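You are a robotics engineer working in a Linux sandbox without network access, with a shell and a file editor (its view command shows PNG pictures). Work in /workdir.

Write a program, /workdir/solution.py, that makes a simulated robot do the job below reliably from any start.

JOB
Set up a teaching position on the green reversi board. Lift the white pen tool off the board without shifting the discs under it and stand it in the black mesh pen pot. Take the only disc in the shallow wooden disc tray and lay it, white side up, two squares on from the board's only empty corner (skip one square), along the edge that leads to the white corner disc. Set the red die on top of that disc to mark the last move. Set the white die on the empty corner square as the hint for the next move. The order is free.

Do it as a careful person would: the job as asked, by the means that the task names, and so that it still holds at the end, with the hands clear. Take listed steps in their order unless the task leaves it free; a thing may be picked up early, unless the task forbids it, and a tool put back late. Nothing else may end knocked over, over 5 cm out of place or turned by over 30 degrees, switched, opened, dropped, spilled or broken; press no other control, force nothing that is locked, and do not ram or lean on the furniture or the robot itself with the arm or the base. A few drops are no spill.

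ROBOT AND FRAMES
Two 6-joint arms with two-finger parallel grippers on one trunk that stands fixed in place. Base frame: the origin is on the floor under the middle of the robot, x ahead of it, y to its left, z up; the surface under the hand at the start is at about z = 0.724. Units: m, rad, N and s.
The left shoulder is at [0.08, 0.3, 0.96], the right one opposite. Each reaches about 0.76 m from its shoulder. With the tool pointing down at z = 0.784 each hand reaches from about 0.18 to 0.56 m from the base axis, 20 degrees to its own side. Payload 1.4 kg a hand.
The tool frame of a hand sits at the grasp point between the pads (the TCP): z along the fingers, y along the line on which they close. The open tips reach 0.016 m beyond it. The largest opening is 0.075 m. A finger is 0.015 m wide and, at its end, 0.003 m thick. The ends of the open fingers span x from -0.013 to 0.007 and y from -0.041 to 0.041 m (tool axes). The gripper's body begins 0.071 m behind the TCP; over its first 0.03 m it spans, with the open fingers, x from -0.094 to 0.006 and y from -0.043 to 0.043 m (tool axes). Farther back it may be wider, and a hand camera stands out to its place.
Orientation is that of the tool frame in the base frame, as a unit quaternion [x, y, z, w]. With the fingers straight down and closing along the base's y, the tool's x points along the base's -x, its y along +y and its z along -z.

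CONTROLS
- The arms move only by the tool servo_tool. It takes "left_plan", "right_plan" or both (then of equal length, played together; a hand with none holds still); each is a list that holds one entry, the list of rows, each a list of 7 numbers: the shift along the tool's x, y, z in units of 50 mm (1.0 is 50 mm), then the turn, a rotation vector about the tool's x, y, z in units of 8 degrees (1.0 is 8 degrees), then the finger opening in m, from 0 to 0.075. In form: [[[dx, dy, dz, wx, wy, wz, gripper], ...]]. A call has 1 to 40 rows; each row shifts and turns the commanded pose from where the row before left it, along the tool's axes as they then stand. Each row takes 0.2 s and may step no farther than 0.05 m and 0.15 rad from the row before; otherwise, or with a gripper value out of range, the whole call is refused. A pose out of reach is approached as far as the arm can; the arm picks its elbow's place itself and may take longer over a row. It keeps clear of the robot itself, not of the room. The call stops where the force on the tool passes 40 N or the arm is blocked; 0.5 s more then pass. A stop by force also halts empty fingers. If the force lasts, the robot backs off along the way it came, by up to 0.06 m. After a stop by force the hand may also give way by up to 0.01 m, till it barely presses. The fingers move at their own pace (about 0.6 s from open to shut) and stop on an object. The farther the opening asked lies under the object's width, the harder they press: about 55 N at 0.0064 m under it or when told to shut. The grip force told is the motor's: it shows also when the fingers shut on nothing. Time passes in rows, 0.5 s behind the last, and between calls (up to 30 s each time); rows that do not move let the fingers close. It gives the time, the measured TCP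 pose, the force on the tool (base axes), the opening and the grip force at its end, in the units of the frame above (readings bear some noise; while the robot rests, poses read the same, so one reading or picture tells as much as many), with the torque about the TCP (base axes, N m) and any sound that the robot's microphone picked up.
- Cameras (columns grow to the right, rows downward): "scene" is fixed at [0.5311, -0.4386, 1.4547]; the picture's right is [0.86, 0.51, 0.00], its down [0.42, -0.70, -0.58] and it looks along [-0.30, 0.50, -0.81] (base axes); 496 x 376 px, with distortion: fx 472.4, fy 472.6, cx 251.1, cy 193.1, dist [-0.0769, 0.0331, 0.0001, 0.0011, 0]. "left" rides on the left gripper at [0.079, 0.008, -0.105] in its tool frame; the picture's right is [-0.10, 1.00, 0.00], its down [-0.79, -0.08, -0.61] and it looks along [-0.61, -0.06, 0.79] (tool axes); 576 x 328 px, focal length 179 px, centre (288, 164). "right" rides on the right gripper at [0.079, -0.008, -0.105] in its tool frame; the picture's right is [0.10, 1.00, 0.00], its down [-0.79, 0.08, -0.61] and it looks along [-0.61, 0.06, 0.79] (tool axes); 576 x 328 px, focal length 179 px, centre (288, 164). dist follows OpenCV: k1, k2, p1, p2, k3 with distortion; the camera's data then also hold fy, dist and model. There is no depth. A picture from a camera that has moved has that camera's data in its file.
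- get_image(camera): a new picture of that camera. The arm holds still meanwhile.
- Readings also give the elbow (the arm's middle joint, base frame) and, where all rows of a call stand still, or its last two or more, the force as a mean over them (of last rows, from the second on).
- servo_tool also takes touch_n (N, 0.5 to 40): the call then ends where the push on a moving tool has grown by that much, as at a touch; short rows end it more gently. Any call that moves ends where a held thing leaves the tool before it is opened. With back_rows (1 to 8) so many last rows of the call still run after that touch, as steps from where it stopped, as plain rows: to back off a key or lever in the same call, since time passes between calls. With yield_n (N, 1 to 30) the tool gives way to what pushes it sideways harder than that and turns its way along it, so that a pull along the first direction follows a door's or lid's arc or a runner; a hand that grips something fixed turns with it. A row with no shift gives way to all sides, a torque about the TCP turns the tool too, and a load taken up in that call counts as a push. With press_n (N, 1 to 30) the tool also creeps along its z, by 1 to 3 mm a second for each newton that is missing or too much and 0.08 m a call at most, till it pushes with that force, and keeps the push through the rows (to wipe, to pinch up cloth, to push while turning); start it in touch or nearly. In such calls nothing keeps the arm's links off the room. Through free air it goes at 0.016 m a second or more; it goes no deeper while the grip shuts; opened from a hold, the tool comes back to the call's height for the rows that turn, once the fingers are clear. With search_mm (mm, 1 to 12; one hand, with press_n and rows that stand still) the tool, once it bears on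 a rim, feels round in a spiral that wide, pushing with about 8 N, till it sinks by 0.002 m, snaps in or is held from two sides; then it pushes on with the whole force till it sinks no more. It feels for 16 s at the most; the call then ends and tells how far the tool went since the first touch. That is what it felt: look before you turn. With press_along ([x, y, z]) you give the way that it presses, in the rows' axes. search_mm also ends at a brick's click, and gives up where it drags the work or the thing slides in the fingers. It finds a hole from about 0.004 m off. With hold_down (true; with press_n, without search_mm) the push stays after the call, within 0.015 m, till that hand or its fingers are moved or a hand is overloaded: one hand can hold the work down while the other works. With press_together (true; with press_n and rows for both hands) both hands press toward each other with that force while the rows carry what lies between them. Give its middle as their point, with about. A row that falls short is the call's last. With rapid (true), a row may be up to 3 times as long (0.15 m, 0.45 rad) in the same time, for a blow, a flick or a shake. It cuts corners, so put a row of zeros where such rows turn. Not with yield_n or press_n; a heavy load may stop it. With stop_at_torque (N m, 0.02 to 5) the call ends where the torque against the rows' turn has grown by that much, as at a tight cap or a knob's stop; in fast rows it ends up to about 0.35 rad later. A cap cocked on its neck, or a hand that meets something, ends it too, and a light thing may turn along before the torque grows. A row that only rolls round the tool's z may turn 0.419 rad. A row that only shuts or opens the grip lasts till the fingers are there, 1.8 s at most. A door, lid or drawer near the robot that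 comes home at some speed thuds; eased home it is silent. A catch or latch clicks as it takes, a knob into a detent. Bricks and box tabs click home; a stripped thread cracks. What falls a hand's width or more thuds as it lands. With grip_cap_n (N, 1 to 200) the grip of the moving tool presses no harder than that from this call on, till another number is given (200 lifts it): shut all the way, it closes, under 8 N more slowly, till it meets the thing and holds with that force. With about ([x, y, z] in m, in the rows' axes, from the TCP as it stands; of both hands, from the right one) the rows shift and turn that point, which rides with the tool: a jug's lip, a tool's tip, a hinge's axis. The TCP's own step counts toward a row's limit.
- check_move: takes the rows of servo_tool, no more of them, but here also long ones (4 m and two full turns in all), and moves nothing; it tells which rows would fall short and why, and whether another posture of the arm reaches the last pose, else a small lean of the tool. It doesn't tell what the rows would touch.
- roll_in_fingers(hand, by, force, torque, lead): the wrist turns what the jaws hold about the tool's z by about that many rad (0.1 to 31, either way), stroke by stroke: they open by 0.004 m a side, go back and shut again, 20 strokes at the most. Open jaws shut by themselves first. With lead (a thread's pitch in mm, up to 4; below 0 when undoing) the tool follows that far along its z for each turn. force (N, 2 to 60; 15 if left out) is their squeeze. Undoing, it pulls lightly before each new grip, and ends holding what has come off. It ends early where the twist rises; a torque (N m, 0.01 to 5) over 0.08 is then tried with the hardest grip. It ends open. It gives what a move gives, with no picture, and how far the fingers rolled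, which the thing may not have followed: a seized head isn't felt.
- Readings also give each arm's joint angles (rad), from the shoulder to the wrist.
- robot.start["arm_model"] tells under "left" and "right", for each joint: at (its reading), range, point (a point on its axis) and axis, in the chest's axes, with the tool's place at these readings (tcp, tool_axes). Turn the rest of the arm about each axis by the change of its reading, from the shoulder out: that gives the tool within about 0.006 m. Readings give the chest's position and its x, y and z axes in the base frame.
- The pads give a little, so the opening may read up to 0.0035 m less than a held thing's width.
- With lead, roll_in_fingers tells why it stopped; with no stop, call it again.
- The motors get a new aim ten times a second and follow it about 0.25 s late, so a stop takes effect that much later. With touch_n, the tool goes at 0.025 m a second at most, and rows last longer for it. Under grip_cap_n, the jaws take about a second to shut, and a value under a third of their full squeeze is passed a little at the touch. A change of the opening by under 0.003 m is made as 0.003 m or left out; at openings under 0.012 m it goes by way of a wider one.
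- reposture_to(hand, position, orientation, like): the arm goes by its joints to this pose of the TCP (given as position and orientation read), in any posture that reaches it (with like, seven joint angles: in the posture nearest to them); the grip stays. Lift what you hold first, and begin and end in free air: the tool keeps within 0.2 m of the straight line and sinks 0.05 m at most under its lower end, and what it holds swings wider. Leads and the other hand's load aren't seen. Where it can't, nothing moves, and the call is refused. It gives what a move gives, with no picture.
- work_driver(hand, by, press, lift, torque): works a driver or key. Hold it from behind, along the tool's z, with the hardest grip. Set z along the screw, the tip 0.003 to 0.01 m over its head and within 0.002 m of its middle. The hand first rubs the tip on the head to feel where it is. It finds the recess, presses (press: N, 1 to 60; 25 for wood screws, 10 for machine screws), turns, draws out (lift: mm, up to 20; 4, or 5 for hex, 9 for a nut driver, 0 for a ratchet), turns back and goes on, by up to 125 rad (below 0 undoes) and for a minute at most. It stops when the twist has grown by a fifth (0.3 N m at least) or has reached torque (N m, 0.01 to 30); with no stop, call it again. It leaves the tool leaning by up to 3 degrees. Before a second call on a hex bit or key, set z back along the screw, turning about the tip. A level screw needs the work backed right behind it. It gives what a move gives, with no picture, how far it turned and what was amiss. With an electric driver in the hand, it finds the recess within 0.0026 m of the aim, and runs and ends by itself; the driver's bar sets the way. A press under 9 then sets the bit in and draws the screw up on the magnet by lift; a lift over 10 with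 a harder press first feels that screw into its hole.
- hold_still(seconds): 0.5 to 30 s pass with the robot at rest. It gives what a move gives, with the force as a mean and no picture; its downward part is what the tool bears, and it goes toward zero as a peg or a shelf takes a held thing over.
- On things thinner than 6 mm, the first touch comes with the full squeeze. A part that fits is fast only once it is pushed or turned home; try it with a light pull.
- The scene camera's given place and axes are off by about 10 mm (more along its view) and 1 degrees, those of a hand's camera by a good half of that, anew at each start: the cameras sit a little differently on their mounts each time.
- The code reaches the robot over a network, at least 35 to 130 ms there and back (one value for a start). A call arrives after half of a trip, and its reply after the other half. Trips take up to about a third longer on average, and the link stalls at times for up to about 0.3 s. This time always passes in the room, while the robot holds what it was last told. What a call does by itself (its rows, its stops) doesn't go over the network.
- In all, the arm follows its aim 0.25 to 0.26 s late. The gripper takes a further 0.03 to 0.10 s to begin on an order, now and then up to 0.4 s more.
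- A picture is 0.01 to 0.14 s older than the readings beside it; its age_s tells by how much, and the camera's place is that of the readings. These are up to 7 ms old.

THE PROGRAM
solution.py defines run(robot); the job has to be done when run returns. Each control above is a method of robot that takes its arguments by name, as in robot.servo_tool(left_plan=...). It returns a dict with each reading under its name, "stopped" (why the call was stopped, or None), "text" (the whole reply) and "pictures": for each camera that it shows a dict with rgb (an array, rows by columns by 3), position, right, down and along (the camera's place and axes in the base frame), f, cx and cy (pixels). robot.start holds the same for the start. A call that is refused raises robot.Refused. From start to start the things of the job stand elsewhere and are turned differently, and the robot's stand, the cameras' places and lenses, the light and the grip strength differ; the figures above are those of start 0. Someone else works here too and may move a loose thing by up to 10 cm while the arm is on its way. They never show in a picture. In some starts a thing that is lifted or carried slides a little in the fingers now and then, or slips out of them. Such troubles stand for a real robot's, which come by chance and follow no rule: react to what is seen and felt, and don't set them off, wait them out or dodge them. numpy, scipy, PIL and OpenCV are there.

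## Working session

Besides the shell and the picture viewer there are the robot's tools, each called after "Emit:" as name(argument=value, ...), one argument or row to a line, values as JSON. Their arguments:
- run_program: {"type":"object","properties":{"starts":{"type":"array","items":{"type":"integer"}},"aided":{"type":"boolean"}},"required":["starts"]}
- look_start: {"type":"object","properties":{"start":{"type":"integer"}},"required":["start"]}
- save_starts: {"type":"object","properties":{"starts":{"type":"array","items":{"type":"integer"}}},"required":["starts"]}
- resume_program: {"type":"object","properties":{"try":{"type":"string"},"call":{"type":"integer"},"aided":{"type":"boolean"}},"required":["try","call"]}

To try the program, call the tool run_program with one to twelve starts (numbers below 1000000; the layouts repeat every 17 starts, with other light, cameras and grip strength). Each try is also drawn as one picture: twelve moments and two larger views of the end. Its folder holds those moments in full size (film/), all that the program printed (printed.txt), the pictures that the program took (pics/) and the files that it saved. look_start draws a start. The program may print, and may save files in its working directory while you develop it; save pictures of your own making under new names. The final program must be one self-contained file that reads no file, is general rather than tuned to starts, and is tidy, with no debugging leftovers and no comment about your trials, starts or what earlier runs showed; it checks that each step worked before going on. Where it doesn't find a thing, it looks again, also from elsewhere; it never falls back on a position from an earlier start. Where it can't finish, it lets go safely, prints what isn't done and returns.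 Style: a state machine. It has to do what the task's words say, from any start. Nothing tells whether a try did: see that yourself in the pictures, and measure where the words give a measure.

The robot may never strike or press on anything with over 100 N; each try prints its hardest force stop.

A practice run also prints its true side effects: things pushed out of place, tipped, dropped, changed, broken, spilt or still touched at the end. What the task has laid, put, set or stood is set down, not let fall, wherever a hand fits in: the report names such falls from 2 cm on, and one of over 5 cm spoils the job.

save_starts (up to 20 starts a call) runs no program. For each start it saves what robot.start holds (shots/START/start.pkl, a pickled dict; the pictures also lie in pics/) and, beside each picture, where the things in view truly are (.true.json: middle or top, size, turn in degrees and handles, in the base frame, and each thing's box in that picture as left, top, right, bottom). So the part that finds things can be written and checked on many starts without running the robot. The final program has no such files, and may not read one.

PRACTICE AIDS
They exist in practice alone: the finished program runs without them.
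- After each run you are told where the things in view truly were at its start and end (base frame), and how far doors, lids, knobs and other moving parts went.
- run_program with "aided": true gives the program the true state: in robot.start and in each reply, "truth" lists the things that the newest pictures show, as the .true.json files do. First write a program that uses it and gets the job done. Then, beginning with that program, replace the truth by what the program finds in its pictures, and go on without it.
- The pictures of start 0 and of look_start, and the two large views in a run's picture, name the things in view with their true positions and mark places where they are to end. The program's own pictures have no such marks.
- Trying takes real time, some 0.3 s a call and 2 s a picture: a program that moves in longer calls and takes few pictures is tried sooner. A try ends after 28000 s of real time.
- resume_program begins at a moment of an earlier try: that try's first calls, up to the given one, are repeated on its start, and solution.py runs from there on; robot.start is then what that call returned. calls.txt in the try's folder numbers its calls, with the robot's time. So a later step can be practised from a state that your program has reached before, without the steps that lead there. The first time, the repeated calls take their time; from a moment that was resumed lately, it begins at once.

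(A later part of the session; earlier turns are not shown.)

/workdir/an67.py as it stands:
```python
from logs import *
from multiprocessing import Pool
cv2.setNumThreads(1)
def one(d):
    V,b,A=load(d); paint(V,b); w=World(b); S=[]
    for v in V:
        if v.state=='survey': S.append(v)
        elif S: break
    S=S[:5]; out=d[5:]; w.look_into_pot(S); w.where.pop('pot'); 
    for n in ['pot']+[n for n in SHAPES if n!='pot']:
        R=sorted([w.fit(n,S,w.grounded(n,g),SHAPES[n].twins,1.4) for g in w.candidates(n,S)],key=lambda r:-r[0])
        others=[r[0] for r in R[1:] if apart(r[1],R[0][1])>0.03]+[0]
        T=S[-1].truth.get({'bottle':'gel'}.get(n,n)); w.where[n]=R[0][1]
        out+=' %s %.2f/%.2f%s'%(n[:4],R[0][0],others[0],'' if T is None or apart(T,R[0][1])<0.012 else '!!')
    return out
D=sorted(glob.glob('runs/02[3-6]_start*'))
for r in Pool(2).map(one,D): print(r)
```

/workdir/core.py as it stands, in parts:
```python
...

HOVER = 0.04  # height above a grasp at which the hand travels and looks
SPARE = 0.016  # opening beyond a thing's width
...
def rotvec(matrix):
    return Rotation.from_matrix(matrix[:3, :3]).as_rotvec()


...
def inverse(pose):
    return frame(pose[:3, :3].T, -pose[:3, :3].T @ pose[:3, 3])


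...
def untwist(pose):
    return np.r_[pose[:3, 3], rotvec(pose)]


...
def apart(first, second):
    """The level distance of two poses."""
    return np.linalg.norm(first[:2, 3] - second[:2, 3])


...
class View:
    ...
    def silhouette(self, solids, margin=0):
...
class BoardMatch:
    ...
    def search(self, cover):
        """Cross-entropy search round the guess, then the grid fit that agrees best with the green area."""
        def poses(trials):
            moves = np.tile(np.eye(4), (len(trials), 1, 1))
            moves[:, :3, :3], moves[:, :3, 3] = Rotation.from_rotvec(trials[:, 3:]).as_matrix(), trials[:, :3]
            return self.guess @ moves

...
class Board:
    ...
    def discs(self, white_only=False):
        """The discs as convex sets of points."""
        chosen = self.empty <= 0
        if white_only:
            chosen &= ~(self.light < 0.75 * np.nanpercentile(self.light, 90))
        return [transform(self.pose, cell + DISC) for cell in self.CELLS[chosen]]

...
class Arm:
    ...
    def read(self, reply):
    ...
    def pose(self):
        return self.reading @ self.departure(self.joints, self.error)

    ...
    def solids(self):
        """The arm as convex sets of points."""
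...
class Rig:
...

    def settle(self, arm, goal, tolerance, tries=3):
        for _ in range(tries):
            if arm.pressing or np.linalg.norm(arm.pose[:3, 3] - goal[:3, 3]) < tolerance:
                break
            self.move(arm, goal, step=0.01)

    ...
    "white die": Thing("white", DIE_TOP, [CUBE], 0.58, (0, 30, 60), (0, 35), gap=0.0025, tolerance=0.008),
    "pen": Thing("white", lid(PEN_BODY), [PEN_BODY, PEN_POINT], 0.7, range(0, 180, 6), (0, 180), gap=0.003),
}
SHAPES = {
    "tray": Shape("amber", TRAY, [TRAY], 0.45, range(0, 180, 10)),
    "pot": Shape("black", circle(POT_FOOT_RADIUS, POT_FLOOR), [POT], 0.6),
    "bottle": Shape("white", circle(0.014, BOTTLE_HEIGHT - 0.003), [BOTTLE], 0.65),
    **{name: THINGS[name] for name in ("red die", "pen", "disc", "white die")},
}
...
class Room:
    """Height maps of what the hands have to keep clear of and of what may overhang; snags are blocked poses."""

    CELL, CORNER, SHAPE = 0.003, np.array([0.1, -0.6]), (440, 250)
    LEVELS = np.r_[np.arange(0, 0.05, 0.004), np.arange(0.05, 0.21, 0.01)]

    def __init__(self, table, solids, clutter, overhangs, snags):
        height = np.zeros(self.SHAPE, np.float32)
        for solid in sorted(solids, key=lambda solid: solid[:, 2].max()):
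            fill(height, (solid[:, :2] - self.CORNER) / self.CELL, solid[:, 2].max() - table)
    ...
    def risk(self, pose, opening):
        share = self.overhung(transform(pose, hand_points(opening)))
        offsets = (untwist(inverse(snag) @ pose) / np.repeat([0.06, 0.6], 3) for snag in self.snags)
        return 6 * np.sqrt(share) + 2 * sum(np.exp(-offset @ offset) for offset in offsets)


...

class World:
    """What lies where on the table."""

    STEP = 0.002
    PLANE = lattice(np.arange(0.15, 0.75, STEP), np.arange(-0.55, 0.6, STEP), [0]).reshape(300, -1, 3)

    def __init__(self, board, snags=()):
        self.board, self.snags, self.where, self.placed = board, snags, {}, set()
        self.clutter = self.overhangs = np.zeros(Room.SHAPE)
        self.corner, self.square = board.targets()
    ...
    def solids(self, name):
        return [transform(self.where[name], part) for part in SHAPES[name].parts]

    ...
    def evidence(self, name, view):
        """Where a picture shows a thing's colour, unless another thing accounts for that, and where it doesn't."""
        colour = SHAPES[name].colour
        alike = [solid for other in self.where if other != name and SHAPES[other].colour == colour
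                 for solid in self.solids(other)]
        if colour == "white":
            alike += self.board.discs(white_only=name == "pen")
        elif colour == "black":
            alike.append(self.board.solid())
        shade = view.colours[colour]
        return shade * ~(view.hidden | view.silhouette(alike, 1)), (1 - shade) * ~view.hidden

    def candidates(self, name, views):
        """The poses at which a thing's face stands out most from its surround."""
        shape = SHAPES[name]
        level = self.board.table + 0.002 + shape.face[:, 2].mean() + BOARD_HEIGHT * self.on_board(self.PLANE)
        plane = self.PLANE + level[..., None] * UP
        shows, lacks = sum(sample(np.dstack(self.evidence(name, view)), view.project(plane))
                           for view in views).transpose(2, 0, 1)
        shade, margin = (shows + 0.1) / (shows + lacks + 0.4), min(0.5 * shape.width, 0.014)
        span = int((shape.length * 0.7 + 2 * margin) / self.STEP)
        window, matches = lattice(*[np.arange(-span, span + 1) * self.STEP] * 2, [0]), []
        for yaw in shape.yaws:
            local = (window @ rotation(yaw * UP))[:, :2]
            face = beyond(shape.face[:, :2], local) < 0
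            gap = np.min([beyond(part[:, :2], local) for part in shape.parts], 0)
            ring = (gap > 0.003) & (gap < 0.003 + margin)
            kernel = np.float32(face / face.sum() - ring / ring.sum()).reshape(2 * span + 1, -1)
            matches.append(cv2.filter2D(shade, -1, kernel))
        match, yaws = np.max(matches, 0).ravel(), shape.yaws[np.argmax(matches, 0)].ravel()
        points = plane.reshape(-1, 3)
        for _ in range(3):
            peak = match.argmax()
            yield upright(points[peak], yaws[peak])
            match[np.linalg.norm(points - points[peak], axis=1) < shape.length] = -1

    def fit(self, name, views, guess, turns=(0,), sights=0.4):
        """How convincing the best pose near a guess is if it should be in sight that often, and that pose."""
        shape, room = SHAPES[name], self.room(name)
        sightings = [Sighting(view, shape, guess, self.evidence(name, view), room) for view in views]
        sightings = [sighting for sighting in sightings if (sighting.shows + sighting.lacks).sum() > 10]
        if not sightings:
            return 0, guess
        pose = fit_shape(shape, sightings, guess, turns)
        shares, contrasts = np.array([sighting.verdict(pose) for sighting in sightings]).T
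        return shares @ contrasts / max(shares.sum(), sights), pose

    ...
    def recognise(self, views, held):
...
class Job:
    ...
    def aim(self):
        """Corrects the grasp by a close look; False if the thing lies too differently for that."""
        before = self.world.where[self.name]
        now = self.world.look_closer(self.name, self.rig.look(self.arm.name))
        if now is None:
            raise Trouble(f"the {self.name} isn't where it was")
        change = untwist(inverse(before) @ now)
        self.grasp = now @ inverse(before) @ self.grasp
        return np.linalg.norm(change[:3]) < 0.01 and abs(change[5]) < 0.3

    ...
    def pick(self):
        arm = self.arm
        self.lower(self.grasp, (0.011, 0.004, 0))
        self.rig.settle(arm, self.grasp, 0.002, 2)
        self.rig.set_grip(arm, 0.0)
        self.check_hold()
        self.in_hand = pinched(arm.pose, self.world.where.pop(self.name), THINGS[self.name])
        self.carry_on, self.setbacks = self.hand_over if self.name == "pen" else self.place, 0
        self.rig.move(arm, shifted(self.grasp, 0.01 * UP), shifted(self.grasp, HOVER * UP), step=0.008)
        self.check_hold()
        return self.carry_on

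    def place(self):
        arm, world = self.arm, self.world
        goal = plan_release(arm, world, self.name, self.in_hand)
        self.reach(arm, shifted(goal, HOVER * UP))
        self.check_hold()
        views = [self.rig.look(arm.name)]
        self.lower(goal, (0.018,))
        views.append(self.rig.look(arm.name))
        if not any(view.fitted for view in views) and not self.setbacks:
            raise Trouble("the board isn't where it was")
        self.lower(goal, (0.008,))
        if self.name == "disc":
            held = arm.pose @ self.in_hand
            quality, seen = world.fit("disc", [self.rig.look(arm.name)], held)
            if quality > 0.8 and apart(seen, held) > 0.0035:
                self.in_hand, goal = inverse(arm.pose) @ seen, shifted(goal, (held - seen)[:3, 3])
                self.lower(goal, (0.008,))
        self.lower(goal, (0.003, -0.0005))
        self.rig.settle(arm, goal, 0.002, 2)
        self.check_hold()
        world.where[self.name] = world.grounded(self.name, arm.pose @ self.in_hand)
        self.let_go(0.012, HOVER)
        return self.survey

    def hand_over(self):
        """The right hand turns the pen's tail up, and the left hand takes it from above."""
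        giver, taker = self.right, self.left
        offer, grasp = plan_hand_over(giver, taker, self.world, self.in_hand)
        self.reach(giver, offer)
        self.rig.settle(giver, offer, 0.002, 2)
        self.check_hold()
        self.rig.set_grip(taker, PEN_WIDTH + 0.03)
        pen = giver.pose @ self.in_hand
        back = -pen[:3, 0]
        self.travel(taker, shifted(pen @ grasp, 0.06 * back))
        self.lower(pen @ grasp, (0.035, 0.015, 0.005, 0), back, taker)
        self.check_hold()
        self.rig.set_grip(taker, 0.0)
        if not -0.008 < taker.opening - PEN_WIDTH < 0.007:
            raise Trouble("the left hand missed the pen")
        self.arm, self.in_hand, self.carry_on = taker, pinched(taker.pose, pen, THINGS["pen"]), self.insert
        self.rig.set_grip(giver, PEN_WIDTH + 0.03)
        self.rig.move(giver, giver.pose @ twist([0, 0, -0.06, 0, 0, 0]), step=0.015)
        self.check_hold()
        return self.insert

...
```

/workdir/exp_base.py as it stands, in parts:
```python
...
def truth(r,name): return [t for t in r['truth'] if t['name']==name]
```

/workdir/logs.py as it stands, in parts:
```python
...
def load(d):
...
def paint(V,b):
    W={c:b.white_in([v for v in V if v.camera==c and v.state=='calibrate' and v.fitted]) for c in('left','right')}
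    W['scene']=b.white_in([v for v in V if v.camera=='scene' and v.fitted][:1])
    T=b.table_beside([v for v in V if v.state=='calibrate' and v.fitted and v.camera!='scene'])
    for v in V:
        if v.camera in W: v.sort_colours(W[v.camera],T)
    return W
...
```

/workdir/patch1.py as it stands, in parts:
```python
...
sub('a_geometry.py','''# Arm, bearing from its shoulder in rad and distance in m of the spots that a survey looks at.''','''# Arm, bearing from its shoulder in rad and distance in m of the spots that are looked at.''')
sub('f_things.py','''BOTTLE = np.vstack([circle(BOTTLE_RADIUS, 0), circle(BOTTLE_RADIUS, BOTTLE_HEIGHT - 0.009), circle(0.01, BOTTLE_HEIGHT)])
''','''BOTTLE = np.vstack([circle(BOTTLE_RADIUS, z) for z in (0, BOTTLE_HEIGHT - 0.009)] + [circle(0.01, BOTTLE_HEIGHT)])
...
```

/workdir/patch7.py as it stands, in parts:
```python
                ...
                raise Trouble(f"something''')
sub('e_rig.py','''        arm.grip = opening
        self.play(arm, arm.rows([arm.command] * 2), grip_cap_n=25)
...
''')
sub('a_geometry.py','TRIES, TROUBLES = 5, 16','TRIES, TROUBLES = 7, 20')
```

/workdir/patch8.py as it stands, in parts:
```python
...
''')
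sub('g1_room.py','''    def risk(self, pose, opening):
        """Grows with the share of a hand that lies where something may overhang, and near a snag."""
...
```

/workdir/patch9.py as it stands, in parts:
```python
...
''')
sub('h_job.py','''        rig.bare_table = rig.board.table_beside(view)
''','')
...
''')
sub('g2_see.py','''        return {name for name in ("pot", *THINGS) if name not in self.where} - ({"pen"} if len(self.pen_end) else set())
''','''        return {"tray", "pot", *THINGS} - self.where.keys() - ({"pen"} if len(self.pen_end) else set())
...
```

View /workdir/v/m.png

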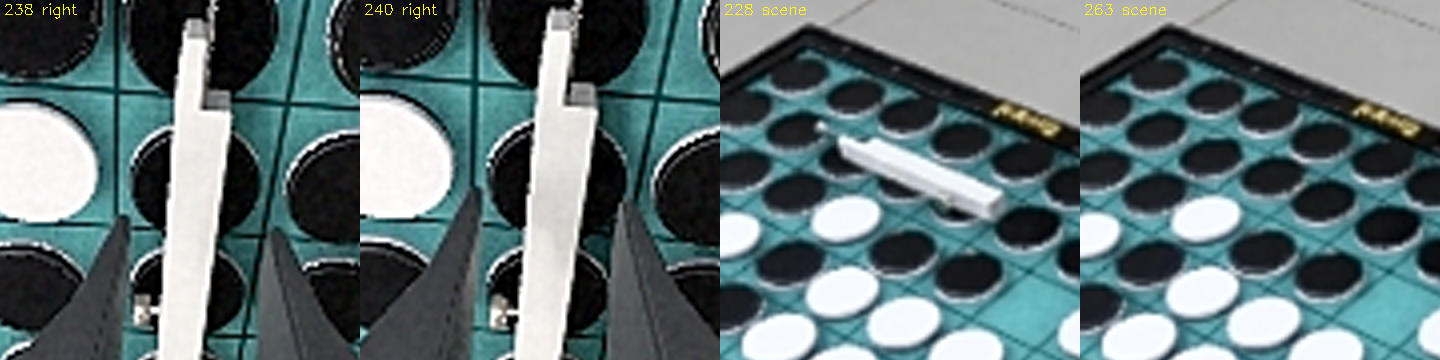

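```bash
cd /workdir; cat > an71.py <<'EOF'
import glob,re
import numpy as np
np.set_printoptions(precision=1,suppress=True,linewidth=200)
for d in sorted(glob.glob('runs/02[3-6]_start*')):
    L=open(d+'/trace.txt').read().split('\n')
    for i,l in enumerate(L):
        if l.startswith('== pick pen'):
            E=[]
            for m in L[i+1:i+9]:
                if not m.startswith('   [') or 'open 1' in m: break
                r=re.search(r'err \[(.*?)\]',m)
                if r: E.append(np.array(r.group(1).split(),float))
            tt=re.search(r'true in tool \[(.*?)\]',L[i-2]).group(1).split()
            prev=re.search(r'err \[(.*?)\]',L[i-3]); prev=np.array(prev.group(1).split(),float) if prev else np.zeros(3)
            sh=re.search(r'shift (\S+)',open(d+'/printed.txt').read()+' shift ?').group(1)
            print(d[5:],'x',np.array(E)[:,0],'z',np.array(E)[:,2],'| true y %s prev x %.1f'%(tt[1],prev[0]),'shift',sh)
EOF
python3 an71.py
```

```text
023_start136 x [ 1.5 -0.9  0.5] z [ 0.3  0.2 -0.2] | true y -2.9 prev x 1.8 shift ?
023_start137 x [-0.8 -1.2 -1. ] z [-1.2 -1.9  1.2] | true y -2.4 prev x 0.2 shift ?
023_start138 x [-2.  -0.6 -0.5] z [-0.6 -0.1  0.6] | true y -1.8 prev x -0.0 shift ?
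023_start139 x [ 1.1 -0.7 -0.9] z [ 2.   0.1 -1.3] | true y -4.7 prev x -0.7 shift ?
023_start139 x [ 0.  -1.1 -2.   2.1  1.8] z [ 0.5 -1.5 -1.3  1.7  1.2] | true y -3.8 prev x -0.5 shift ?
023_start140 x [ 0.2  2.6 -0.8] z [-1.5  1.2 -0.9] | true y -3. prev x 2.7 shift ?
023_start141 x [ 0.3 -2.6 -1.3  2.4  1.5] z [ 0.5 -0.9 -1.1 -0.6  1.5] | true y -2.7 prev x 0.8 shift ?
023_start142 x [-1.5 -3.2  0.9] z [ 0.2 -1.6  1. ] | true y -0.4 prev x 1.3 shift ?
023_start143 x [-0.4 -3.1  1.7] z [ 0.5 -2.4  0.5] | true y -1.3 prev x 2.1 shift ?
023_start144 x [-0.4  0.4  0.5] z [-0.6  0.1  0.8] | true y -2.4 prev x 1.2 shift ?
023_start145 x [ 1.5 -0.  -0.6] z [ 0.  -0.1 -0.5] | true y -3.7 prev x 1.1 shift ?
023_start145 x [ 1.7  0.2 -0.5] z [ 0.6 -0.  -0.5] | true y -3.4 prev x 1.5 shift ?
023_start146 x [-0.6 -0.8 -2.4  3.4 -0.3] z [ 0.9 -0.5 -0.8  0.2  0. ] | true y -4.5 prev x -1.8 shift ?
023_start147 x [ 1.5 -2.   1.2] z [ 0.  -1.   0.7] | true y -3.9 prev x 0.7 shift ?
024_start1001 x [-2.  -0.8  1.6] z [-1.1  1.1 -0.4] | true y -1.9 prev x 1.4 shift 0.0
024_start1002 x [-1.1 -0.2  0.5] z [ 0.1 -0.2  0.9] | true y -1.7 prev x 0.4 shift 0.0
024_start1003 x [ 0.3 -0.2  0.2] z [ 0.5  0.5 -0.1] | true y -3.2 prev x 0.1 shift 1.4
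024_start1004 x [ 2.2 -0.6 -0.3] z [ 0.1 -0.1 -0.3] | true y -2.3 prev x 3.1 shift 0.0
024_start1005 x [-1.2 -0.4 -0.1] z [ 0.6 -1.1  0.1] | true y -3.7 prev x -1.6 shift 1.0
024_start1006 x [ 1.2 -0.6  0.3] z [-0.1  0.1  0.5] | true y -3.9 prev x 0.1 shift 0.0
024_start1007 x [-3.2  0.5  1.2] z [-3.1  1.3 -0.1] | true y -3.2 prev x -1.3 shift 1.0
024_start1008 x [ 0.9 -0.1 -1.5  1.1] z [ 0.2 -1.  -1.5 -0.3] | true y -3.9 prev x 1.5 shift 1.0
024_start1009 x [ 0.2  0.4  2.4 -1. ] z [-1.4 -0.3  2.2 -0.3] | true y -1.2 prev x 3.3 shift 0.0
024_start1010 x [-1.6  0.5 -1.7 -0. ] z [-0.7  0.8 -1.6 -0.6] | true y -1.1 prev x 1.5 shift 0.0
024_start1011 x [ 1.7 -0.5  1.5] z [ 0.1  0.6 -0.9] | true y -6.2 prev x -1.2 shift 0.0
024_start1012 x [ 0.9 -0.5 -0.1] z [-0.4 -0.4  0.3] | true y -2.7 prev x 0.8 shift 0.0
025_start1018 x [-2.1 -0.1 -0.4] z [-0.1 -0.2  0.1] | true y -3.2 prev x -1.0 shift 1.0
025_start1019 x [-1.8 -0.2  0.2] z [1.6 0.2 0.5] | true y -1.1 prev x 0.1 shift 1.0
025_start1020 x [-1.6 -0.9  0.7] z [ 0.3 -1.5  0.2] | true y -4. prev x -1.3 shift 0.0
025_start1021 x [-0.8 -0.5 -1.7  1.8] z [-0.6  1.2 -0.8 -0.4] | true y -3. prev x -0.1 shift 1.0
025_start1022 x [-0.6  0.   0.3] z [-1.6  1.9  0.3] | true y -1. prev x 1.6 shift 0.0
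025_start1023 x [-1.  -0.  -0.3] z [-0.1 -0.8  0.7] | true y -3.9 prev x -2.0 shift 1.0
025_start1024 x [ 0.3 -0.5  0.2] z [ 0.1 -0.8 -0.2] | true y -1.7 prev x 2.4 shift 1.0
025_start1025 x [-2.1 -1.8  0.1] z [ 1.  -1.7  0.8] | true y -4.4 prev x -2.5 shift 0.0
026_start1026 x [-2.2 -0.   1.5] z [-1.7  1.1  1.1] | true y -1.5 prev x 2.0 shift 1.0
026_start1027 x [ 0.1  0.3 -0.3] z [-0.6  0.5 -0.8] | true y -0.4 prev x 3.4 shift 0.0
026_start1027 x [-1.3  1.4 -0.5] z [ 0.1  0.3 -1.1] | true y -1.5 prev x 1.8 shift 0.0
026_start1028 x [ 0.8 -1.   0.5] z [-1.1 -0.6 -0.6] | true y -3.3 prev x 0.8 shift 0.0
026_start1029 x [-1.2 -0.  -0. ] z [ 0.1 -0.8  0.8] | true y -5.8 prev x -2.7 shift 1.0
026_start1030 x [ 1.4 -1.8  0.1] z [ 1.1 -0.1 -0.2] | true y -2. prev x 2.5 shift 0.0
026_start1031 x [-1.3 -0.5  0.2] z [-0.7 -0.1 -0.1] | true y -5. prev x -2.9 shift 0.0
026_start1032 x [ 0.9 -2.3 -0.9] z [-0.2 -1.4 -0. ] | true y -2.1 prev x 2.9 shift 0.0
026_start1033 x [-1.4 -2.8  1.8  1.5 -1.6] z [-0.4 -2.3  1.2  0.2 -1.7] | true y -1.4 prev x 1.3 shift 3.0
026_start1034 x [0.1 0.4 0. ] z [ 0.6 -0.5  0.4] | true y -4.3 prev x 0.2 shift 0.0
026_start1039 x [-1.6 -0.2  0.6] z [-0.9  0.8 -0. ] | true y -2.6 prev x 0.5 shift 0.0
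```

```bash
cd /workdir; cat > patch10.py <<'EOF'
def sub(f,a,b):
    s=open('src/'+f).read(); assert s.count(a)==1,(f,a,s.count(a)); open('src/'+f,'w').write(s.replace(a,b))
sub('h_job.py','self.rig.settle(arm, self.grasp, 0.002, 2)','self.rig.settle(arm, self.grasp, 0.0015, 5)')
sub('e_rig.py','def settle(self, arm, goal, tolerance, tries=3):','def settle(self, arm, goal, tolerance=0.002, tries=2):')
sub('h_job.py','self.rig.settle(arm, goal, 0.002, 2)','self.rig.settle(arm, goal)')
sub('h_job.py','self.rig.settle(giver, offer, 0.002, 2)','self.rig.settle(giver, offer)')
sub('f_things.py','(0, 180), gap=0.003)','(0, 180), gap=0.0035)')
sub('h_job.py','''        if now is None:
            raise''','''        if now is None:
            self.snags.append(self.grasp)
            raise''')
sub('g1_room.py','''        offsets = (untwist(inverse(snag) @ pose) / np.repeat([0.06, 0.6], 3) for snag in self.snags)
''','''        offsets = (np.r_[apart(snag, pose) / 0.02, rotvec(inverse(snag) @ pose) / 0.6] for snag in self.snags)
''')
sub('g1_room.py','snags are blocked poses.','snags are poses that failed.')
sub('g2_see.py','''        alike = [solid for other in self.where if other != name and SHAPES[other].colour == colour
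                 for solid in self.solids(other)]
        if colour == "white":
            alike += self.board.discs(white_only=name == "pen")
        elif colour == "black":
            alike.append(self.board.solid())
        shade = view.colours[colour]
        return shade * ~(view.hidden | view.silhouette(alike, 1)), (1 - shade) * ~view.hidden
''','''        others = [other for other in self.where if other != name and SHAPES[other].colour == colour]
        alike = view.silhouette([solid for other in others for solid in self.solids(other)], 1)
        if name in self.where:
            alike &= ~view.silhouette(self.solids(name), 2)
        if colour == "white":
            alike |= view.silhouette(self.board.discs(white_only=name == "pen"), 1)
        elif colour == "black":
            alike |= view.silhouette([self.board.solid()], 1)
        shade = view.colours[colour]
        return shade * ~(view.hidden | alike), (1 - shade) * ~view.hidden
''')
sub('g2_see.py','''class World:
''','''def doubt(points):
    """Things of the job lie within reach, so what looks like one far away is likely something else."""
    return 2.5 * np.maximum(np.linalg.norm(points[..., :2], axis=-1) - WORK_RADIUS, 0)


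class World:
''')
sub('g2_see.py','''        match, yaws = np.max(matches, 0).ravel(), shape.yaws[np.argmax(matches, 0)].ravel()
''','''        match, yaws = (np.max(matches, 0) - doubt(plane)).ravel(), shape.yaws[np.argmax(matches, 0)].ravel()
''')
sub('g2_see.py','max(shares.sum(), sights), pose','max(shares.sum(), sights) - doubt(pose[:3, 3]), pose')
sub('a_geometry.py','HOVER = 0.04 ','WORK_RADIUS = 0.68  # from the base axis\nHOVER = 0.04 ')
EOF
python3 patch10.py; ./build.sh dev; awk 'length>120' core.py; cat > an72.py <<'EOF'
from logs import *
V,b,A=load('runs/026_start1039'); paint(V,b)
w=World(b); w.recognise([v for v in V if 176<v.call<=185],None); p0=w.where['white die']
for v in V:
    if v.state=='approach' and v.name=='white die' and v.call>185:
        w.where['white die']=p0; q,p=w.fit('white die',[v],p0,SHAPES['white die'].twins); print(v.call,'%.2f'%q,untwist(inverse(v.truth['white die'])@p)[[0,1,5]]*[1e3,1e3,57.3])
EOF
python3 an72.py; python3 an67.py | awk '{print $1,$2,$3,$4,$5,$6,$7,$10,$11}' | column -c 200
```

```text
188 0.94 [ -0.8  -2.5 -90. ]
190 0.91 [  0.5  -2.8 -97.2]
249 0.96 [ -0.3  -2.3 -93.3]
251 0.94 [  0.   -2.1 -90.4]
263 0.95 [ -0.2  -1.7 -88.2]
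265 0.92 [ -0.2  -2.5 -89.3]
277 0.94 [ -0.1  -2.2 -96. ]
279 0.94 [ -0.1  -2.  -92.3]
291 0.97 [ -0.6  -2.1 -94.2]
293 0.92 [  0.2  -2.8 -91.7]
305 0.96 [ -0.3  -1.8 -93.8]
307 0.93 [ -0.2  -2.9 -90.2]bash: column: command not found
```

```bash
cd /workdir && ls && cat build.sh && wc -l src/*.py
```

```text
__pycache__
an1.py
an10.py
an11.py
an12.py
an13.py
an14.py
an15.py
an16.py
an17.py
an18.py
an19.py
an2.py
an20.py
an21.py
an22.py
an23.py
an24.py
an25.py
an26.py
an27.py
an28.py
an29.py
an3.py
an30.py
an31.py
an32.py
an33.py
an34.py
an35.py
an36.py
an37.py
an38.py
an39.py
an4.py
an40.py
an41.py
an42.py
an43.py
an44.py
an45.py
an46.py
an47.py
an48.py
an49.py
an5.py
an50.py
an51.py
an52.py
an53.py
an54.py
an55.py
an56.py
an57.py
an58.py
an59.py
an6.py
an60.py
an61.py
an62.py
an63.py
an64.py
an65.py
an66.py
an67.py
an68.py
an69.py
an7.py
an70.py
an71.py
an72.py
an8.py
an9.py
bad_disc.pkl
bad_pen.pkl
bad_red.pkl
bad_white.pkl
build.sh
cal.pkl
core.py
core_024.py
dev.py
exp2.py
exp3.py
exp4.py
exp5.py
exp_base.py
fake.py
fallback_013.py
faults.py
kin.py
logs.py
mkworlds.py
mont.py
patch1.py
patch10.py
patch2.py
patch3.py
patch4.py
patch5.py
patch6.py
patch7.py
patch8.py
patch9.py
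pics
rep.pkl
runs
s1.txt
s2.txt
s3.txt
s4.txt
shots
solution.py
src
src_016
src_024
start0
stress.py
tab.py
v
vis.py
world_stub.py
worlds.pkl
#!/bin/bash
cd /workdir
cat src/*.py > core.py
case $1 in
 dev) (cat core.py; echo "STATES='find_board calibrate survey approach pick place hand_over insert recover put_back give_up finish slide'.split(); FAULT='$2'"; cat dev.py faults.py) > solution.py;;
 final) cp core.py solution.py;;
esac
python3 -m py_compile solution.py
  133 src/a_geometry.py
  118 src/b_view.py
  223 src/c_board.py
  251 src/d_arm.py
   80 src/e_rig.py
   63 src/f_things.py
  226 src/g1_room.py
  246 src/g2_see.py
  349 src/h_job.py
 1689 total
```

```bash
cd /workdir && cat src/a_geometry.py src/b_view.py src/c_board.py
```

```text
"""Set up a reversi teaching position with a two-armed robot.

The board's grid is the yardstick: every picture that shows it corrects a model of
where the hands and cameras truly are. A state machine surveys the table, does the
next open step, and surveys again until the position stands.
"""
import copy
import functools
import itertools

import cv2
import numpy as np
from scipy.optimize import minimize
from scipy.spatial.distance import cdist
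from scipy.spatial.transform import Rotation

# Sizes of the things, in m.
TABLE_GUESS = 0.724
SQUARE = 0.042
BOARD_HEIGHT, BOARD_HALF, BOARD_RIM = 0.024, 0.190, 0.007
TRAY_HALF, TRAY_HEIGHT, TRAY_FLOOR, TRAY_WALL = np.array([0.08, 0.0475]), 0.018, 0.0055, 0.005
DISC_RADIUS, DISC_HEIGHT = 0.017, 0.0063
DIE = 0.016
PEN_HALF, PEN_WIDTH, PEN_HEIGHT = 0.0675, 0.012, 0.011
POT_RADIUS, POT_FOOT_RADIUS, POT_HEIGHT, POT_FLOOR = 0.039, 0.035, 0.097, 0.004
PENCIL_LENGTH = 0.175
BOTTLE_RADIUS, BOTTLE_HEIGHT = 0.019, 0.096

WORK_RADIUS = 0.68  # from the base axis
HOVER = 0.04  # height above a grasp at which the hand travels and looks
SPARE = 0.016  # opening beyond a thing's width
# Turn, pitch and roll of the tool in rad, and its height over the board in m.
CALIBRATION_VIEWS = [(0.0, 0.25, 0.0, 0.2), (0.8, 0.1, 0.2, 0.17), (-0.9, 0.45, -0.2, 0.17), (0.3, 0.55, 0.0, 0.1)]
# Arm, bearing from its shoulder in rad and distance in m of the spots that are looked at.
SURVEY_VIEWS = [("left", 0.05, 0.36), ("left", -0.35, 0.44), ("left", -0.7, 0.33), ("right", 0.95, 0.44),
                ("right", 0.4, 0.36), ("right", 0.0, 0.42), ("left", 0.4, 0.44), ("left", -1.0, 0.46)]
BOARD_VIEWS = [None, ("left", -0.6, 0.42), ("right", 0.4, 0.42), ("left", -1.0, 0.46)]  # None: the fixed camera
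TRIES, TROUBLES = 7, 20  # for one thing, and in all

UP = np.array([0.0, 0.0, 1.0])
FINGERS_DOWN = np.diag([-1.0, 1.0, -1.0])


class Trouble(Exception):
    """A step went wrong in a way that another try may mend."""


# ---------------------------------------------------------------- geometry

def rotation(vector):
    return cv2.Rodrigues(np.asarray(vector, float))[0]


def rotvec(matrix):
    return Rotation.from_matrix(matrix[:3, :3]).as_rotvec()


def frame(axes, origin):
    pose = np.eye(4)
    pose[:3, :3], pose[:3, 3] = axes, origin
    return pose


def inverse(pose):
    return frame(pose[:3, :3].T, -pose[:3, :3].T @ pose[:3, 3])


def twist(six):
    return frame(rotation(six[3:]), six[:3])


def untwist(pose):
    return np.r_[pose[:3, 3], rotvec(pose)]


def transform(pose, points):
    return np.asarray(points) @ pose[:3, :3].T + pose[:3, 3]


def shifted(pose, shift):
    return frame(pose[:3, :3], pose[:3, 3] + shift)


def heading(angle):
    return np.array([np.cos(angle), np.sin(angle), 0.0])


def tool_axes(yaw, pitch, roll=0.0):
    """Fingers down, camera behind; a positive pitch leans the tips toward the yaw."""
    return rotation(yaw * UP) @ FINGERS_DOWN @ rotation([roll, 0, 0]) @ rotation([0, -pitch, 0])


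def upright(position, yaw=0.0):
    return frame(rotation(yaw * UP), position)


def yaw_of(pose):
    return np.arctan2(pose[1, 0], pose[0, 0])


def unit(vector):
    return vector / np.linalg.norm(vector)


def apart(first, second):
    """The level distance of two poses."""
    return np.linalg.norm(first[:2, 3] - second[:2, 3])


def lattice(*axes):
    return np.stack(np.meshgrid(*axes, indexing="ij"), -1).reshape(-1, len(axes))


def box(half, height):
    return lattice([-half[0], half[0]], [-half[1], half[1]], [0, height])


def circle(radius, height, count=24):
    angle = np.linspace(0, 2 * np.pi, count, endpoint=False)
    return np.c_[radius * np.cos(angle), radius * np.sin(angle), np.full(count, height)]


def best(options):
    """The best of these (rating, value) pairs, or None."""
    rated = [option for option in options if option[0] is not None]
    return max(rated, key=lambda option: option[0]) if rated else None


def jacobian(function, size, step=1e-5):
    base = function(np.zeros(size))
    return base, np.array([(function(d) - base) / step for d in np.eye(size) * step]).T


# ---------------------------------------------------------------- pictures

def camera_pose(picture):
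    axes = np.array([picture["right"], picture["down"], picture["along"]]).T
    return frame(Rotation.from_matrix(axes).as_matrix(), picture["position"])


def sample(image, pixels, outside=0.0):
    """The image's values at any array of pixel positions."""
    flat = np.asarray(pixels, np.float32).reshape(-1, 2)
    block = np.zeros((len(flat) // 1024 + 1, 1024, 2), np.float32)
    block.reshape(-1, 2)[:len(flat)] = flat
    values = cv2.remap(image, block, None, cv2.INTER_LINEAR, borderMode=cv2.BORDER_CONSTANT,
                       borderValue=[outside] * 4)
    return values.reshape((-1,) + image.shape[2:])[:len(flat)].reshape(np.shape(pixels)[:-1] + image.shape[2:])


def ramp(values, low, high):
    return np.clip((values - low) / (high - low), 0, 1).astype(np.float32)


def blur(image, sigma):
    return cv2.GaussianBlur(image, (0, 0), sigma)


def beyond(corners, pixels):
    """How far each pixel lies outside the convex hull of these corners."""
    hull = cv2.convexHull(corners.astype(np.float32))[:, 0]
    edge = np.roll(hull, -1, 0) - hull
    normal = edge[:, ::-1] * np.float32([1, -1]) / (np.linalg.norm(edge, axis=1)[:, None] + 1e-9)
    return (normal @ np.float32(pixels).T - (hull * normal).sum(1)[:, None]).max(0)


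def coverage(corners, pixels, softness):
    """How much of each pixel lies in the convex hull of these corners."""
    return np.clip(0.5 - beyond(corners, pixels) / softness, 0, 1)


def fill(image, corners, value):
    hull = cv2.convexHull(np.round(corners * 8).astype(np.int32))
    return cv2.fillConvexPoly(image, hull, value, shift=3)


class View:
    """A picture with its camera."""

    def __init__(self, picture):
        self.rgb = np.asarray(picture["rgb"], np.float32)
        self.size = np.array(self.rgb.shape[1::-1])
        self.focal = np.array([picture["f"], picture.get("fy", picture["f"])])
        self.centre = np.array([picture["cx"], picture["cy"]]) - 0.5
        self.distortion = np.array(picture.get("dist", np.zeros(5)), float)
        self.given = camera_pose(picture)
        self.pose = self.given.copy()
        red, green, blue = np.moveaxis(blur(self.rgb, 0.6), 2, 0)
        self.green = (ramp((np.minimum(green, 1.4 * blue) - red) / (red + green + blue + 40), 0.04, 0.10)
                      * ramp(1.35 * green - blue, 0, 15))

    def sort_colours(self, white, table):
        """How surely each pixel shows each colour, given this camera's white and some points on the table."""
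        rgb = blur(self.rgb, 0.5) / np.float32(white)
        rgb /= np.percentile(rgb.mean(2), 96)
        red, green, blue = np.moveaxis(rgb, 2, 0)
        most, coolness = rgb.max(2), blue / (red + 0.01)
        spots = self.project(table)
        wood = sample(coolness, spots)[sample(red, spots) > 0.7]
        wood = np.clip(np.percentile(wood, 60), 0.62, 0.85) if len(wood) > 200 else 0.73
        paleness = (coolness - wood) / (1 - wood)
        reddish = ramp((red - 1.9 * green + 0.9 * blue) / (red + green + blue + 0.6), 0.03, 0.09)
        wooden = ramp(red, 0.3, 0.45) * (1 - reddish)
        self.colours = {
            "white": ramp(paleness, 0.3, 0.65) * ramp(red / (most + 0.01), 0.7, 0.85) * ramp(blue, 0.35, 0.65),
            "red": reddish,
            "black": ramp(most, 0.55, 0.35),
            "amber": ramp(coolness / wood - 0.5 * red, 0.42, 0.3) * wooden,
            "wood": ramp(paleness, 0.4, 0.2) * wooden,
            "green": ramp((green - red) / (most + 0.1), -0.03, 0.08),
        }

    def project(self, points, pose=None):
        pose = self.pose if pose is None else pose
        local = (np.asarray(points) - pose[:3, 3]) @ pose[:3, :3]
        x, y = np.moveaxis(local[..., :2] / np.maximum(local[..., 2:], 1e-3), -1, 0)
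        if self.distortion.any():
            k1, k2, p1, p2, k3 = self.distortion
            r = np.minimum(x * x + y * y, 2)
            scale = 1 + r * (k1 + r * (k2 + r * k3))
            x, y = (x * scale + 2 * p1 * x * y + p2 * (r + 2 * x * x),
                    y * scale + 2 * p2 * x * y + p1 * (r + 2 * y * y))
        return np.clip(np.stack([x, y], -1) * self.focal + self.centre, -5000, 5000)

    def rays(self, pixels):
        flat = (np.asarray(pixels, float) - self.centre) / self.focal
        if self.distortion.any():
            flat = cv2.undistortPoints(flat.reshape(-1, 1, 2), np.eye(3), self.distortion).reshape(flat.shape)
        return np.concatenate([flat, np.ones(flat.shape[:-1] + (1,))], -1)

    def ground(self, pixels, height):
        """Where the pixels' rays meet a level plane."""
        rays = self.rays(pixels) @ self.pose[:3, :3].T
        return self.pose[:3, 3] + rays * (height - self.pose[2, 3]) / np.minimum(rays[..., 2:], -1e-3)

    def scale(self, point):
        """Pixels to the metre at a point."""
        return self.focal[0] / np.linalg.norm(self.pose[:3, 3] - point)

    def inside(self, pixels, margin=2):
        return ((pixels >= margin) & (pixels <= self.size - 1 - margin)).all(-1)

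    def silhouette(self, solids, margin=0):
        mask = np.zeros(self.size[::-1], np.uint8)
        for solid in solids:
            ahead = solid[(solid - self.pose[:3, 3]) @ self.pose[:3, 2] > 0.04]
            if len(ahead) > 2:
                fill(mask, self.project(ahead), 1)
        return cv2.dilate(mask, np.ones((2 * margin + 1,) * 2)) > 0


# ---------------------------------------------------------------- the board

class BoardMatch:
    """Finds a camera's pose in the board's frame: first by the green area, then by the grid lines."""

    def __init__(self, view, guess, empty):
        self.view, self.guess = view, guess
        y, x = np.meshgrid(*[(np.arange(256) - 127.5) * 0.002] * 2, indexing="ij")
        i, j = (np.clip(np.floor(a / SQUARE + 4).astype(int), 0, 7) for a in (x, y))
        chance = np.where(np.hypot(x - (i - 3.5) * SQUARE, y - (j - 3.5) * SQUARE) < 0.018,
                          0.47 + 0.45 * empty[8 * i + j], 0.9)
        self.chance = np.where(np.maximum(abs(x), abs(y)) > 4 * SQUARE + 0.002, 0, chance).astype(np.float32)
        pixels = lattice(np.arange(2, view.size[0], 4), np.arange(2, view.size[1], 4))
        self.rays = view.rays(pixels).astype(np.float32)
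        near = np.flatnonzero(abs(self.hits([guess])[0]).max(1) < 0.27)
        near = near[::1 + len(near) // 3000]
        self.rays, self.green = self.rays[near], view.green[pixels[near, 1], pixels[near, 0]]

    def hits(self, poses):
        poses = np.asarray(poses, np.float32)
        rays = self.rays @ poses[:, :3, :3].transpose(0, 2, 1)
        return poses[:, None, :2, 3] + rays[..., :2] * poses[:, None, 2:3, 3] / np.maximum(-rays[..., 2:], 1e-3)

    def score(self, poses, softness):
        chance = sample(blur(self.chance, softness), np.clip(self.hits(poses) / 0.002 + 127.5, -9, 300))
        return np.log(chance + 0.03) @ self.green + np.log(1 - 0.7 * chance) @ (1 - self.green)

    def search(self, cover):
        """Cross-entropy search round the guess, then the grid fit that agrees best with the green area."""
        def poses(trials):
            moves = np.tile(np.eye(4), (len(trials), 1, 1))
            moves[:, :3, :3], moves[:, :3, 3] = Rotation.from_rotvec(trials[:, 3:]).as_matrix(), trials[:, :3]
            return self.guess @ moves

        if self.green.sum() < 30:
            return None
        random, mean, weight = np.random.default_rng(0), np.zeros(6), np.linalg.inv(cover)
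        for stage in range(14):
            trials = random.multivariate_normal(mean, cover, 300 if stage else 900)
            score = self.score(poses(trials), max(1, 8 - 0.7 * stage)) - 2 * (trials @ weight * trials).sum(1)
            elite = trials[np.argsort(-score)[:30]]
            cover = 0.8 * (elite - mean).T @ (elite - mean) / len(elite) + 0.15 * cover
            mean = elite.mean(0)
        fit = self.refine(poses(mean[None])[0])
        if fit is None:
            return None
        options = [shifted(fit[0], [i * SQUARE, j * SQUARE, 0]) for i in (0, -1, 1) for j in (0, -1, 1)]
        choice = np.argmax(self.score(options, 1))
        return self.refine(options[choice]) if choice else fit

    def line_marks(self, pose, reach):
        """Points of the grid, the lines' normals in the picture, and where the lines are seen."""
        view = self.view
        spots = lattice(np.arange(-4, 5), (np.arange(-4, 4)[:, None] + np.linspace(0.12, 0.88, 6)).ravel(), [0])
        points = np.r_[spots, spots[:, [1, 0, 2]]] * SQUARE
        along = np.repeat([[0.0, 1, 0], [1, 0, 0]], len(spots), 0)
        pixels = view.project(points, pose)
        tangent = view.project(points + 0.002 * along, pose) - pixels
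        normal = tangent[:, ::-1] * [1, -1] / (np.linalg.norm(tangent, axis=1)[:, None] + 1e-9)
        per_mm = abs(((view.project(points + 0.001 * along[:, [1, 0, 2]], pose) - pixels) * normal).sum(1))
        use = view.inside(pixels, 3) & (per_mm > 0.3)
        points, pixels, tangent, normal = points[use], pixels[use], tangent[use], normal[use]
        offsets = np.arange(-reach - 0.5, reach + 0.51, 0.5)
        middle = pixels[:, None] + offsets[:, None] * normal[:, None]
        side = (np.clip(2 * per_mm[use], 1.6, 4)[:, None] * normal)[:, None]

        def strip(image, places):
            return sum(sample(image, places + k * tangent[:, None]) for k in (-1, 0, 1)) / 3

        light = np.log(blur(view.rgb[..., 1] + view.rgb[..., 2], 0.5) + 20)
        left, line, right = (strip(light, middle + k * side) for k in (-1, 0, 1))
        ridge = (left + right) / 2 - line
        on_felt = np.minimum(strip(view.green, middle - side), strip(view.green, middle + side)) > 0.8
        score = np.where(on_felt & (np.minimum(left, right) - line > ridge / 2), ridge, 0)[:, 1:-1]
        crest = score.argmax(1) + 1
        before, peak, after = (ridge[np.arange(len(crest)), crest + k] for k in (-1, 0, 1))
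        good = (score.max(1) > 0.05) & (peak >= before) & (peak >= after)
        offset = offsets[crest] + 0.25 * (before - after) / np.minimum(before - 2 * peak + after, -1e-6)
        return points[good], normal[good], (pixels + offset[:, None] * normal)[good]

    def refine(self, start):
        """The pose that fits the grid lines and its information matrix, or None."""
        pose, prior = start, np.diag([1 / 0.02 ** 2] * 3 + [1 / 0.08 ** 2] * 3)
        for reach in (5, 3, 2, 1.5):
            points, normal, seen = self.line_marks(pose, reach)
            if len(points) < 20:
                return None
            for stage in range(4):
                miss, rates = jacobian(
                    lambda d: ((self.view.project(points, pose @ twist(d)) - seen) * normal).sum(1), 6)
                weight = 1 / (1 + (miss / max(0.3, reach * 0.6 ** stage / 3)) ** 2) / 0.3 ** 2
                information = rates.T @ (rates * weight[:, None]) + prior
                pose = pose @ twist(-np.linalg.solve(
                    information, rates.T @ (weight * miss) + prior @ untwist(inverse(start) @ pose)))
        return (pose, information) if np.mean(abs(miss) < 0.6) > 0.85 else None


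class Board:
    """The board's level pose, and what its squares hold."""

    CELLS = (lattice(range(8), range(8), [3.5]) - 3.5) * SQUARE

    def __init__(self, pose):
        self.pose = pose
        self.top = pose[2, 3]
        self.table = self.top - BOARD_HEIGHT
        self.votes, self.lights = [np.zeros(64)], [[] for _ in self.CELLS]

    @classmethod
    def find(cls, view):
        """The board as this picture shows it, or None."""
        step, height = 0.004, TABLE_GUESS + BOARD_HEIGHT
        plane = lattice(np.arange(250) * step, np.arange(-175, 175) * step, [height])
        green = sample(view.green - 0.15, view.project(plane)).reshape(250, 350)
        window, options = lattice(range(-62, 63), range(-62, 63), [0]) * step, []
        for yaw in np.radians(np.arange(-45, 45, 3)):
            square = abs(window @ rotation(yaw * UP)).max(1) < 4 * SQUARE
            match = cv2.filter2D(green, -1, square.reshape(125, 125).astype(np.float32),
                                 borderType=cv2.BORDER_CONSTANT)
            options.append((match.max(), upright(plane[match.argmax()], yaw)))
        guess = inverse(best(options)[1]) @ view.pose
        rates = jacobian(lambda d: untwist(inverse(guess) @ twist(d) @ guess), 6)[1]
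        spread = np.array([0.008, 0.008, 0.02, 0.02, 0.02, 0.04])
        fit = BoardMatch(view, guess, np.zeros(64)).search(rates * spread ** 2 @ rates.T)
        if fit is None:
            return None
        seen = view.pose @ inverse(fit[0])
        board = cls(upright(seen[:3, 3], yaw_of(seen)))
        view.pose = board.pose @ fit[0]
        return board

    def viewpoint(self, view):
        """The camera's pose in the board's frame by a search of the whole picture, or None."""
        view = copy.copy(view)
        found = Board.find(view)
        pose = found and inverse(found.pose) @ view.pose
        return pose if found and (self.occupancy(view, pose) * self.empty < 0).sum() < 5 else None

    def follow(self, scene):
        """Goes along if the fixed camera shows the board elsewhere."""
        viewpoint = self.viewpoint(scene)
        seen = self.pose if viewpoint is None else scene.pose @ inverse(viewpoint)
        if max(apart(seen, self.pose), 0.2 * abs(yaw_of(inverse(self.pose) @ seen))) > 0.004:
            self.pose = upright([*seen[:2, 3], self.top], yaw_of(seen))

    @property
    def empty(self):
        """For each square: 1 if it is empty, -1 if it holds a disc, 0 if that isn't known."""
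        return np.sign(np.sum(self.votes[-8:], 0))

    def around(self, view, pose, offsets, height):
        return view.project(self.CELLS[:, None] + lattice(offsets, offsets, [height]), pose)

    def occupancy(self, view, pose):
        middle = self.around(view, pose, [-0.006, 0, 0.006], 0.003)
        felt = sample(view.green, middle).mean(1)
        corners = sample(view.green, self.around(view, pose, [-0.018, 0.018], 0)).mean(1)
        return np.select([felt > 0.7, (felt < 0.3) & (corners > 0.4) & view.inside(middle).all(1)], [1, -1], 0)

    def match(self, view, cover):
        """The camera's pose by the grid and its information matrix, or None."""
        matcher = BoardMatch(view, inverse(self.pose) @ view.pose, self.empty)
        sure = np.sqrt(np.diag(cover)[:3].sum()) < 0.004
        fit = (sure and matcher.refine(matcher.guess)) or matcher.search(2 * cover)
        if fit is None:
            return None
        agreement = self.occupancy(view, fit[0]) * self.empty
        if (agreement < 0).sum() > 1 + 0.08 * (agreement > 0).sum():
            return None
        return self.pose @ fit[0], fit[1]

    def note(self, view):
        pose = inverse(self.pose) @ view.pose
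        faces = self.around(view, pose, [-0.009, 0, 0.009], DISC_HEIGHT)
        self.votes.append(self.occupancy(view, pose) * ~sample(np.float32(view.hidden), faces).any(1))
        for cell in np.flatnonzero(self.votes[-1] < 0):
            self.lights[cell].append(np.sort(sample(view.rgb[..., 1], faces[cell]))[2])

    @property
    def light(self):
        """How bright the disc on each square looks in most pictures; NaN where none was seen."""
        return np.array([np.median(values) if values else np.nan for values in self.lights])

    def white_in(self, views):
        """The colour that the white discs have in these pictures."""
        faces = (self.CELLS[self.empty < 0][:, None] + circle(0.007, DISC_HEIGHT, 6)).reshape(-1, 3)
        colours = np.vstack([sample(view.rgb, view.project(transform(self.pose, faces))) for view in views])
        colours = colours[colours.min(1) > 0.85 * np.percentile(colours.min(1), 95)]
        return np.median(colours[colours.max(1) <= np.percentile(colours.max(1), 50)], 0)

    def table_beside(self, views):
        """Points on the bare table: of the strips beside the board, the one that looks most like wood."""
        def warmth(points):
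            seen = [sample(np.float32(~view.hidden), view.project(points)) for view in views]
            warm = [sample(view.rgb, view.project(points)) @ [1, 0, -1] for view in views]
            return np.mean(np.sum(np.multiply(seen, warm), 0) / np.maximum(np.sum(seen, 0), 1))

        strip = lattice(np.arange(-0.16, 0.17, 0.008), BOARD_HALF + np.arange(0.02, 0.22, 0.008), [-BOARD_HEIGHT])
        strips = [transform(self.pose @ upright([0, 0, 0], quarter * np.pi / 2), strip) for quarter in range(4)]
        return max(strips, key=warmth)

    def solid(self):
        return transform(self.pose, box([BOARD_HALF] * 2, BOARD_HEIGHT + BOARD_RIM) - BOARD_HEIGHT * UP)

    def discs(self, white_only=False):
        """The discs as convex sets of points."""
        chosen = self.empty <= 0
        if white_only:
            chosen &= ~(self.light < 0.75 * np.nanpercentile(self.light, 90))
        return [transform(self.pose, cell + DISC) for cell in self.CELLS[chosen]]

    def targets(self):
        """The only empty corner and the square two on toward the white corner, or None."""
        corners = [corner for corner in (0, 7, 56, 63) if self.empty[corner] > 0]
        if len(corners) != 1:
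            return None
        light, corner = self.light, corners[0]
        dark, bright = sorted([corner ^ 7, corner ^ 56], key=lambda other: light[other])
        if not light[bright] - light[dark] > 60:
            return None
        return corner, corner + (bright - corner) * 2 // 7
```

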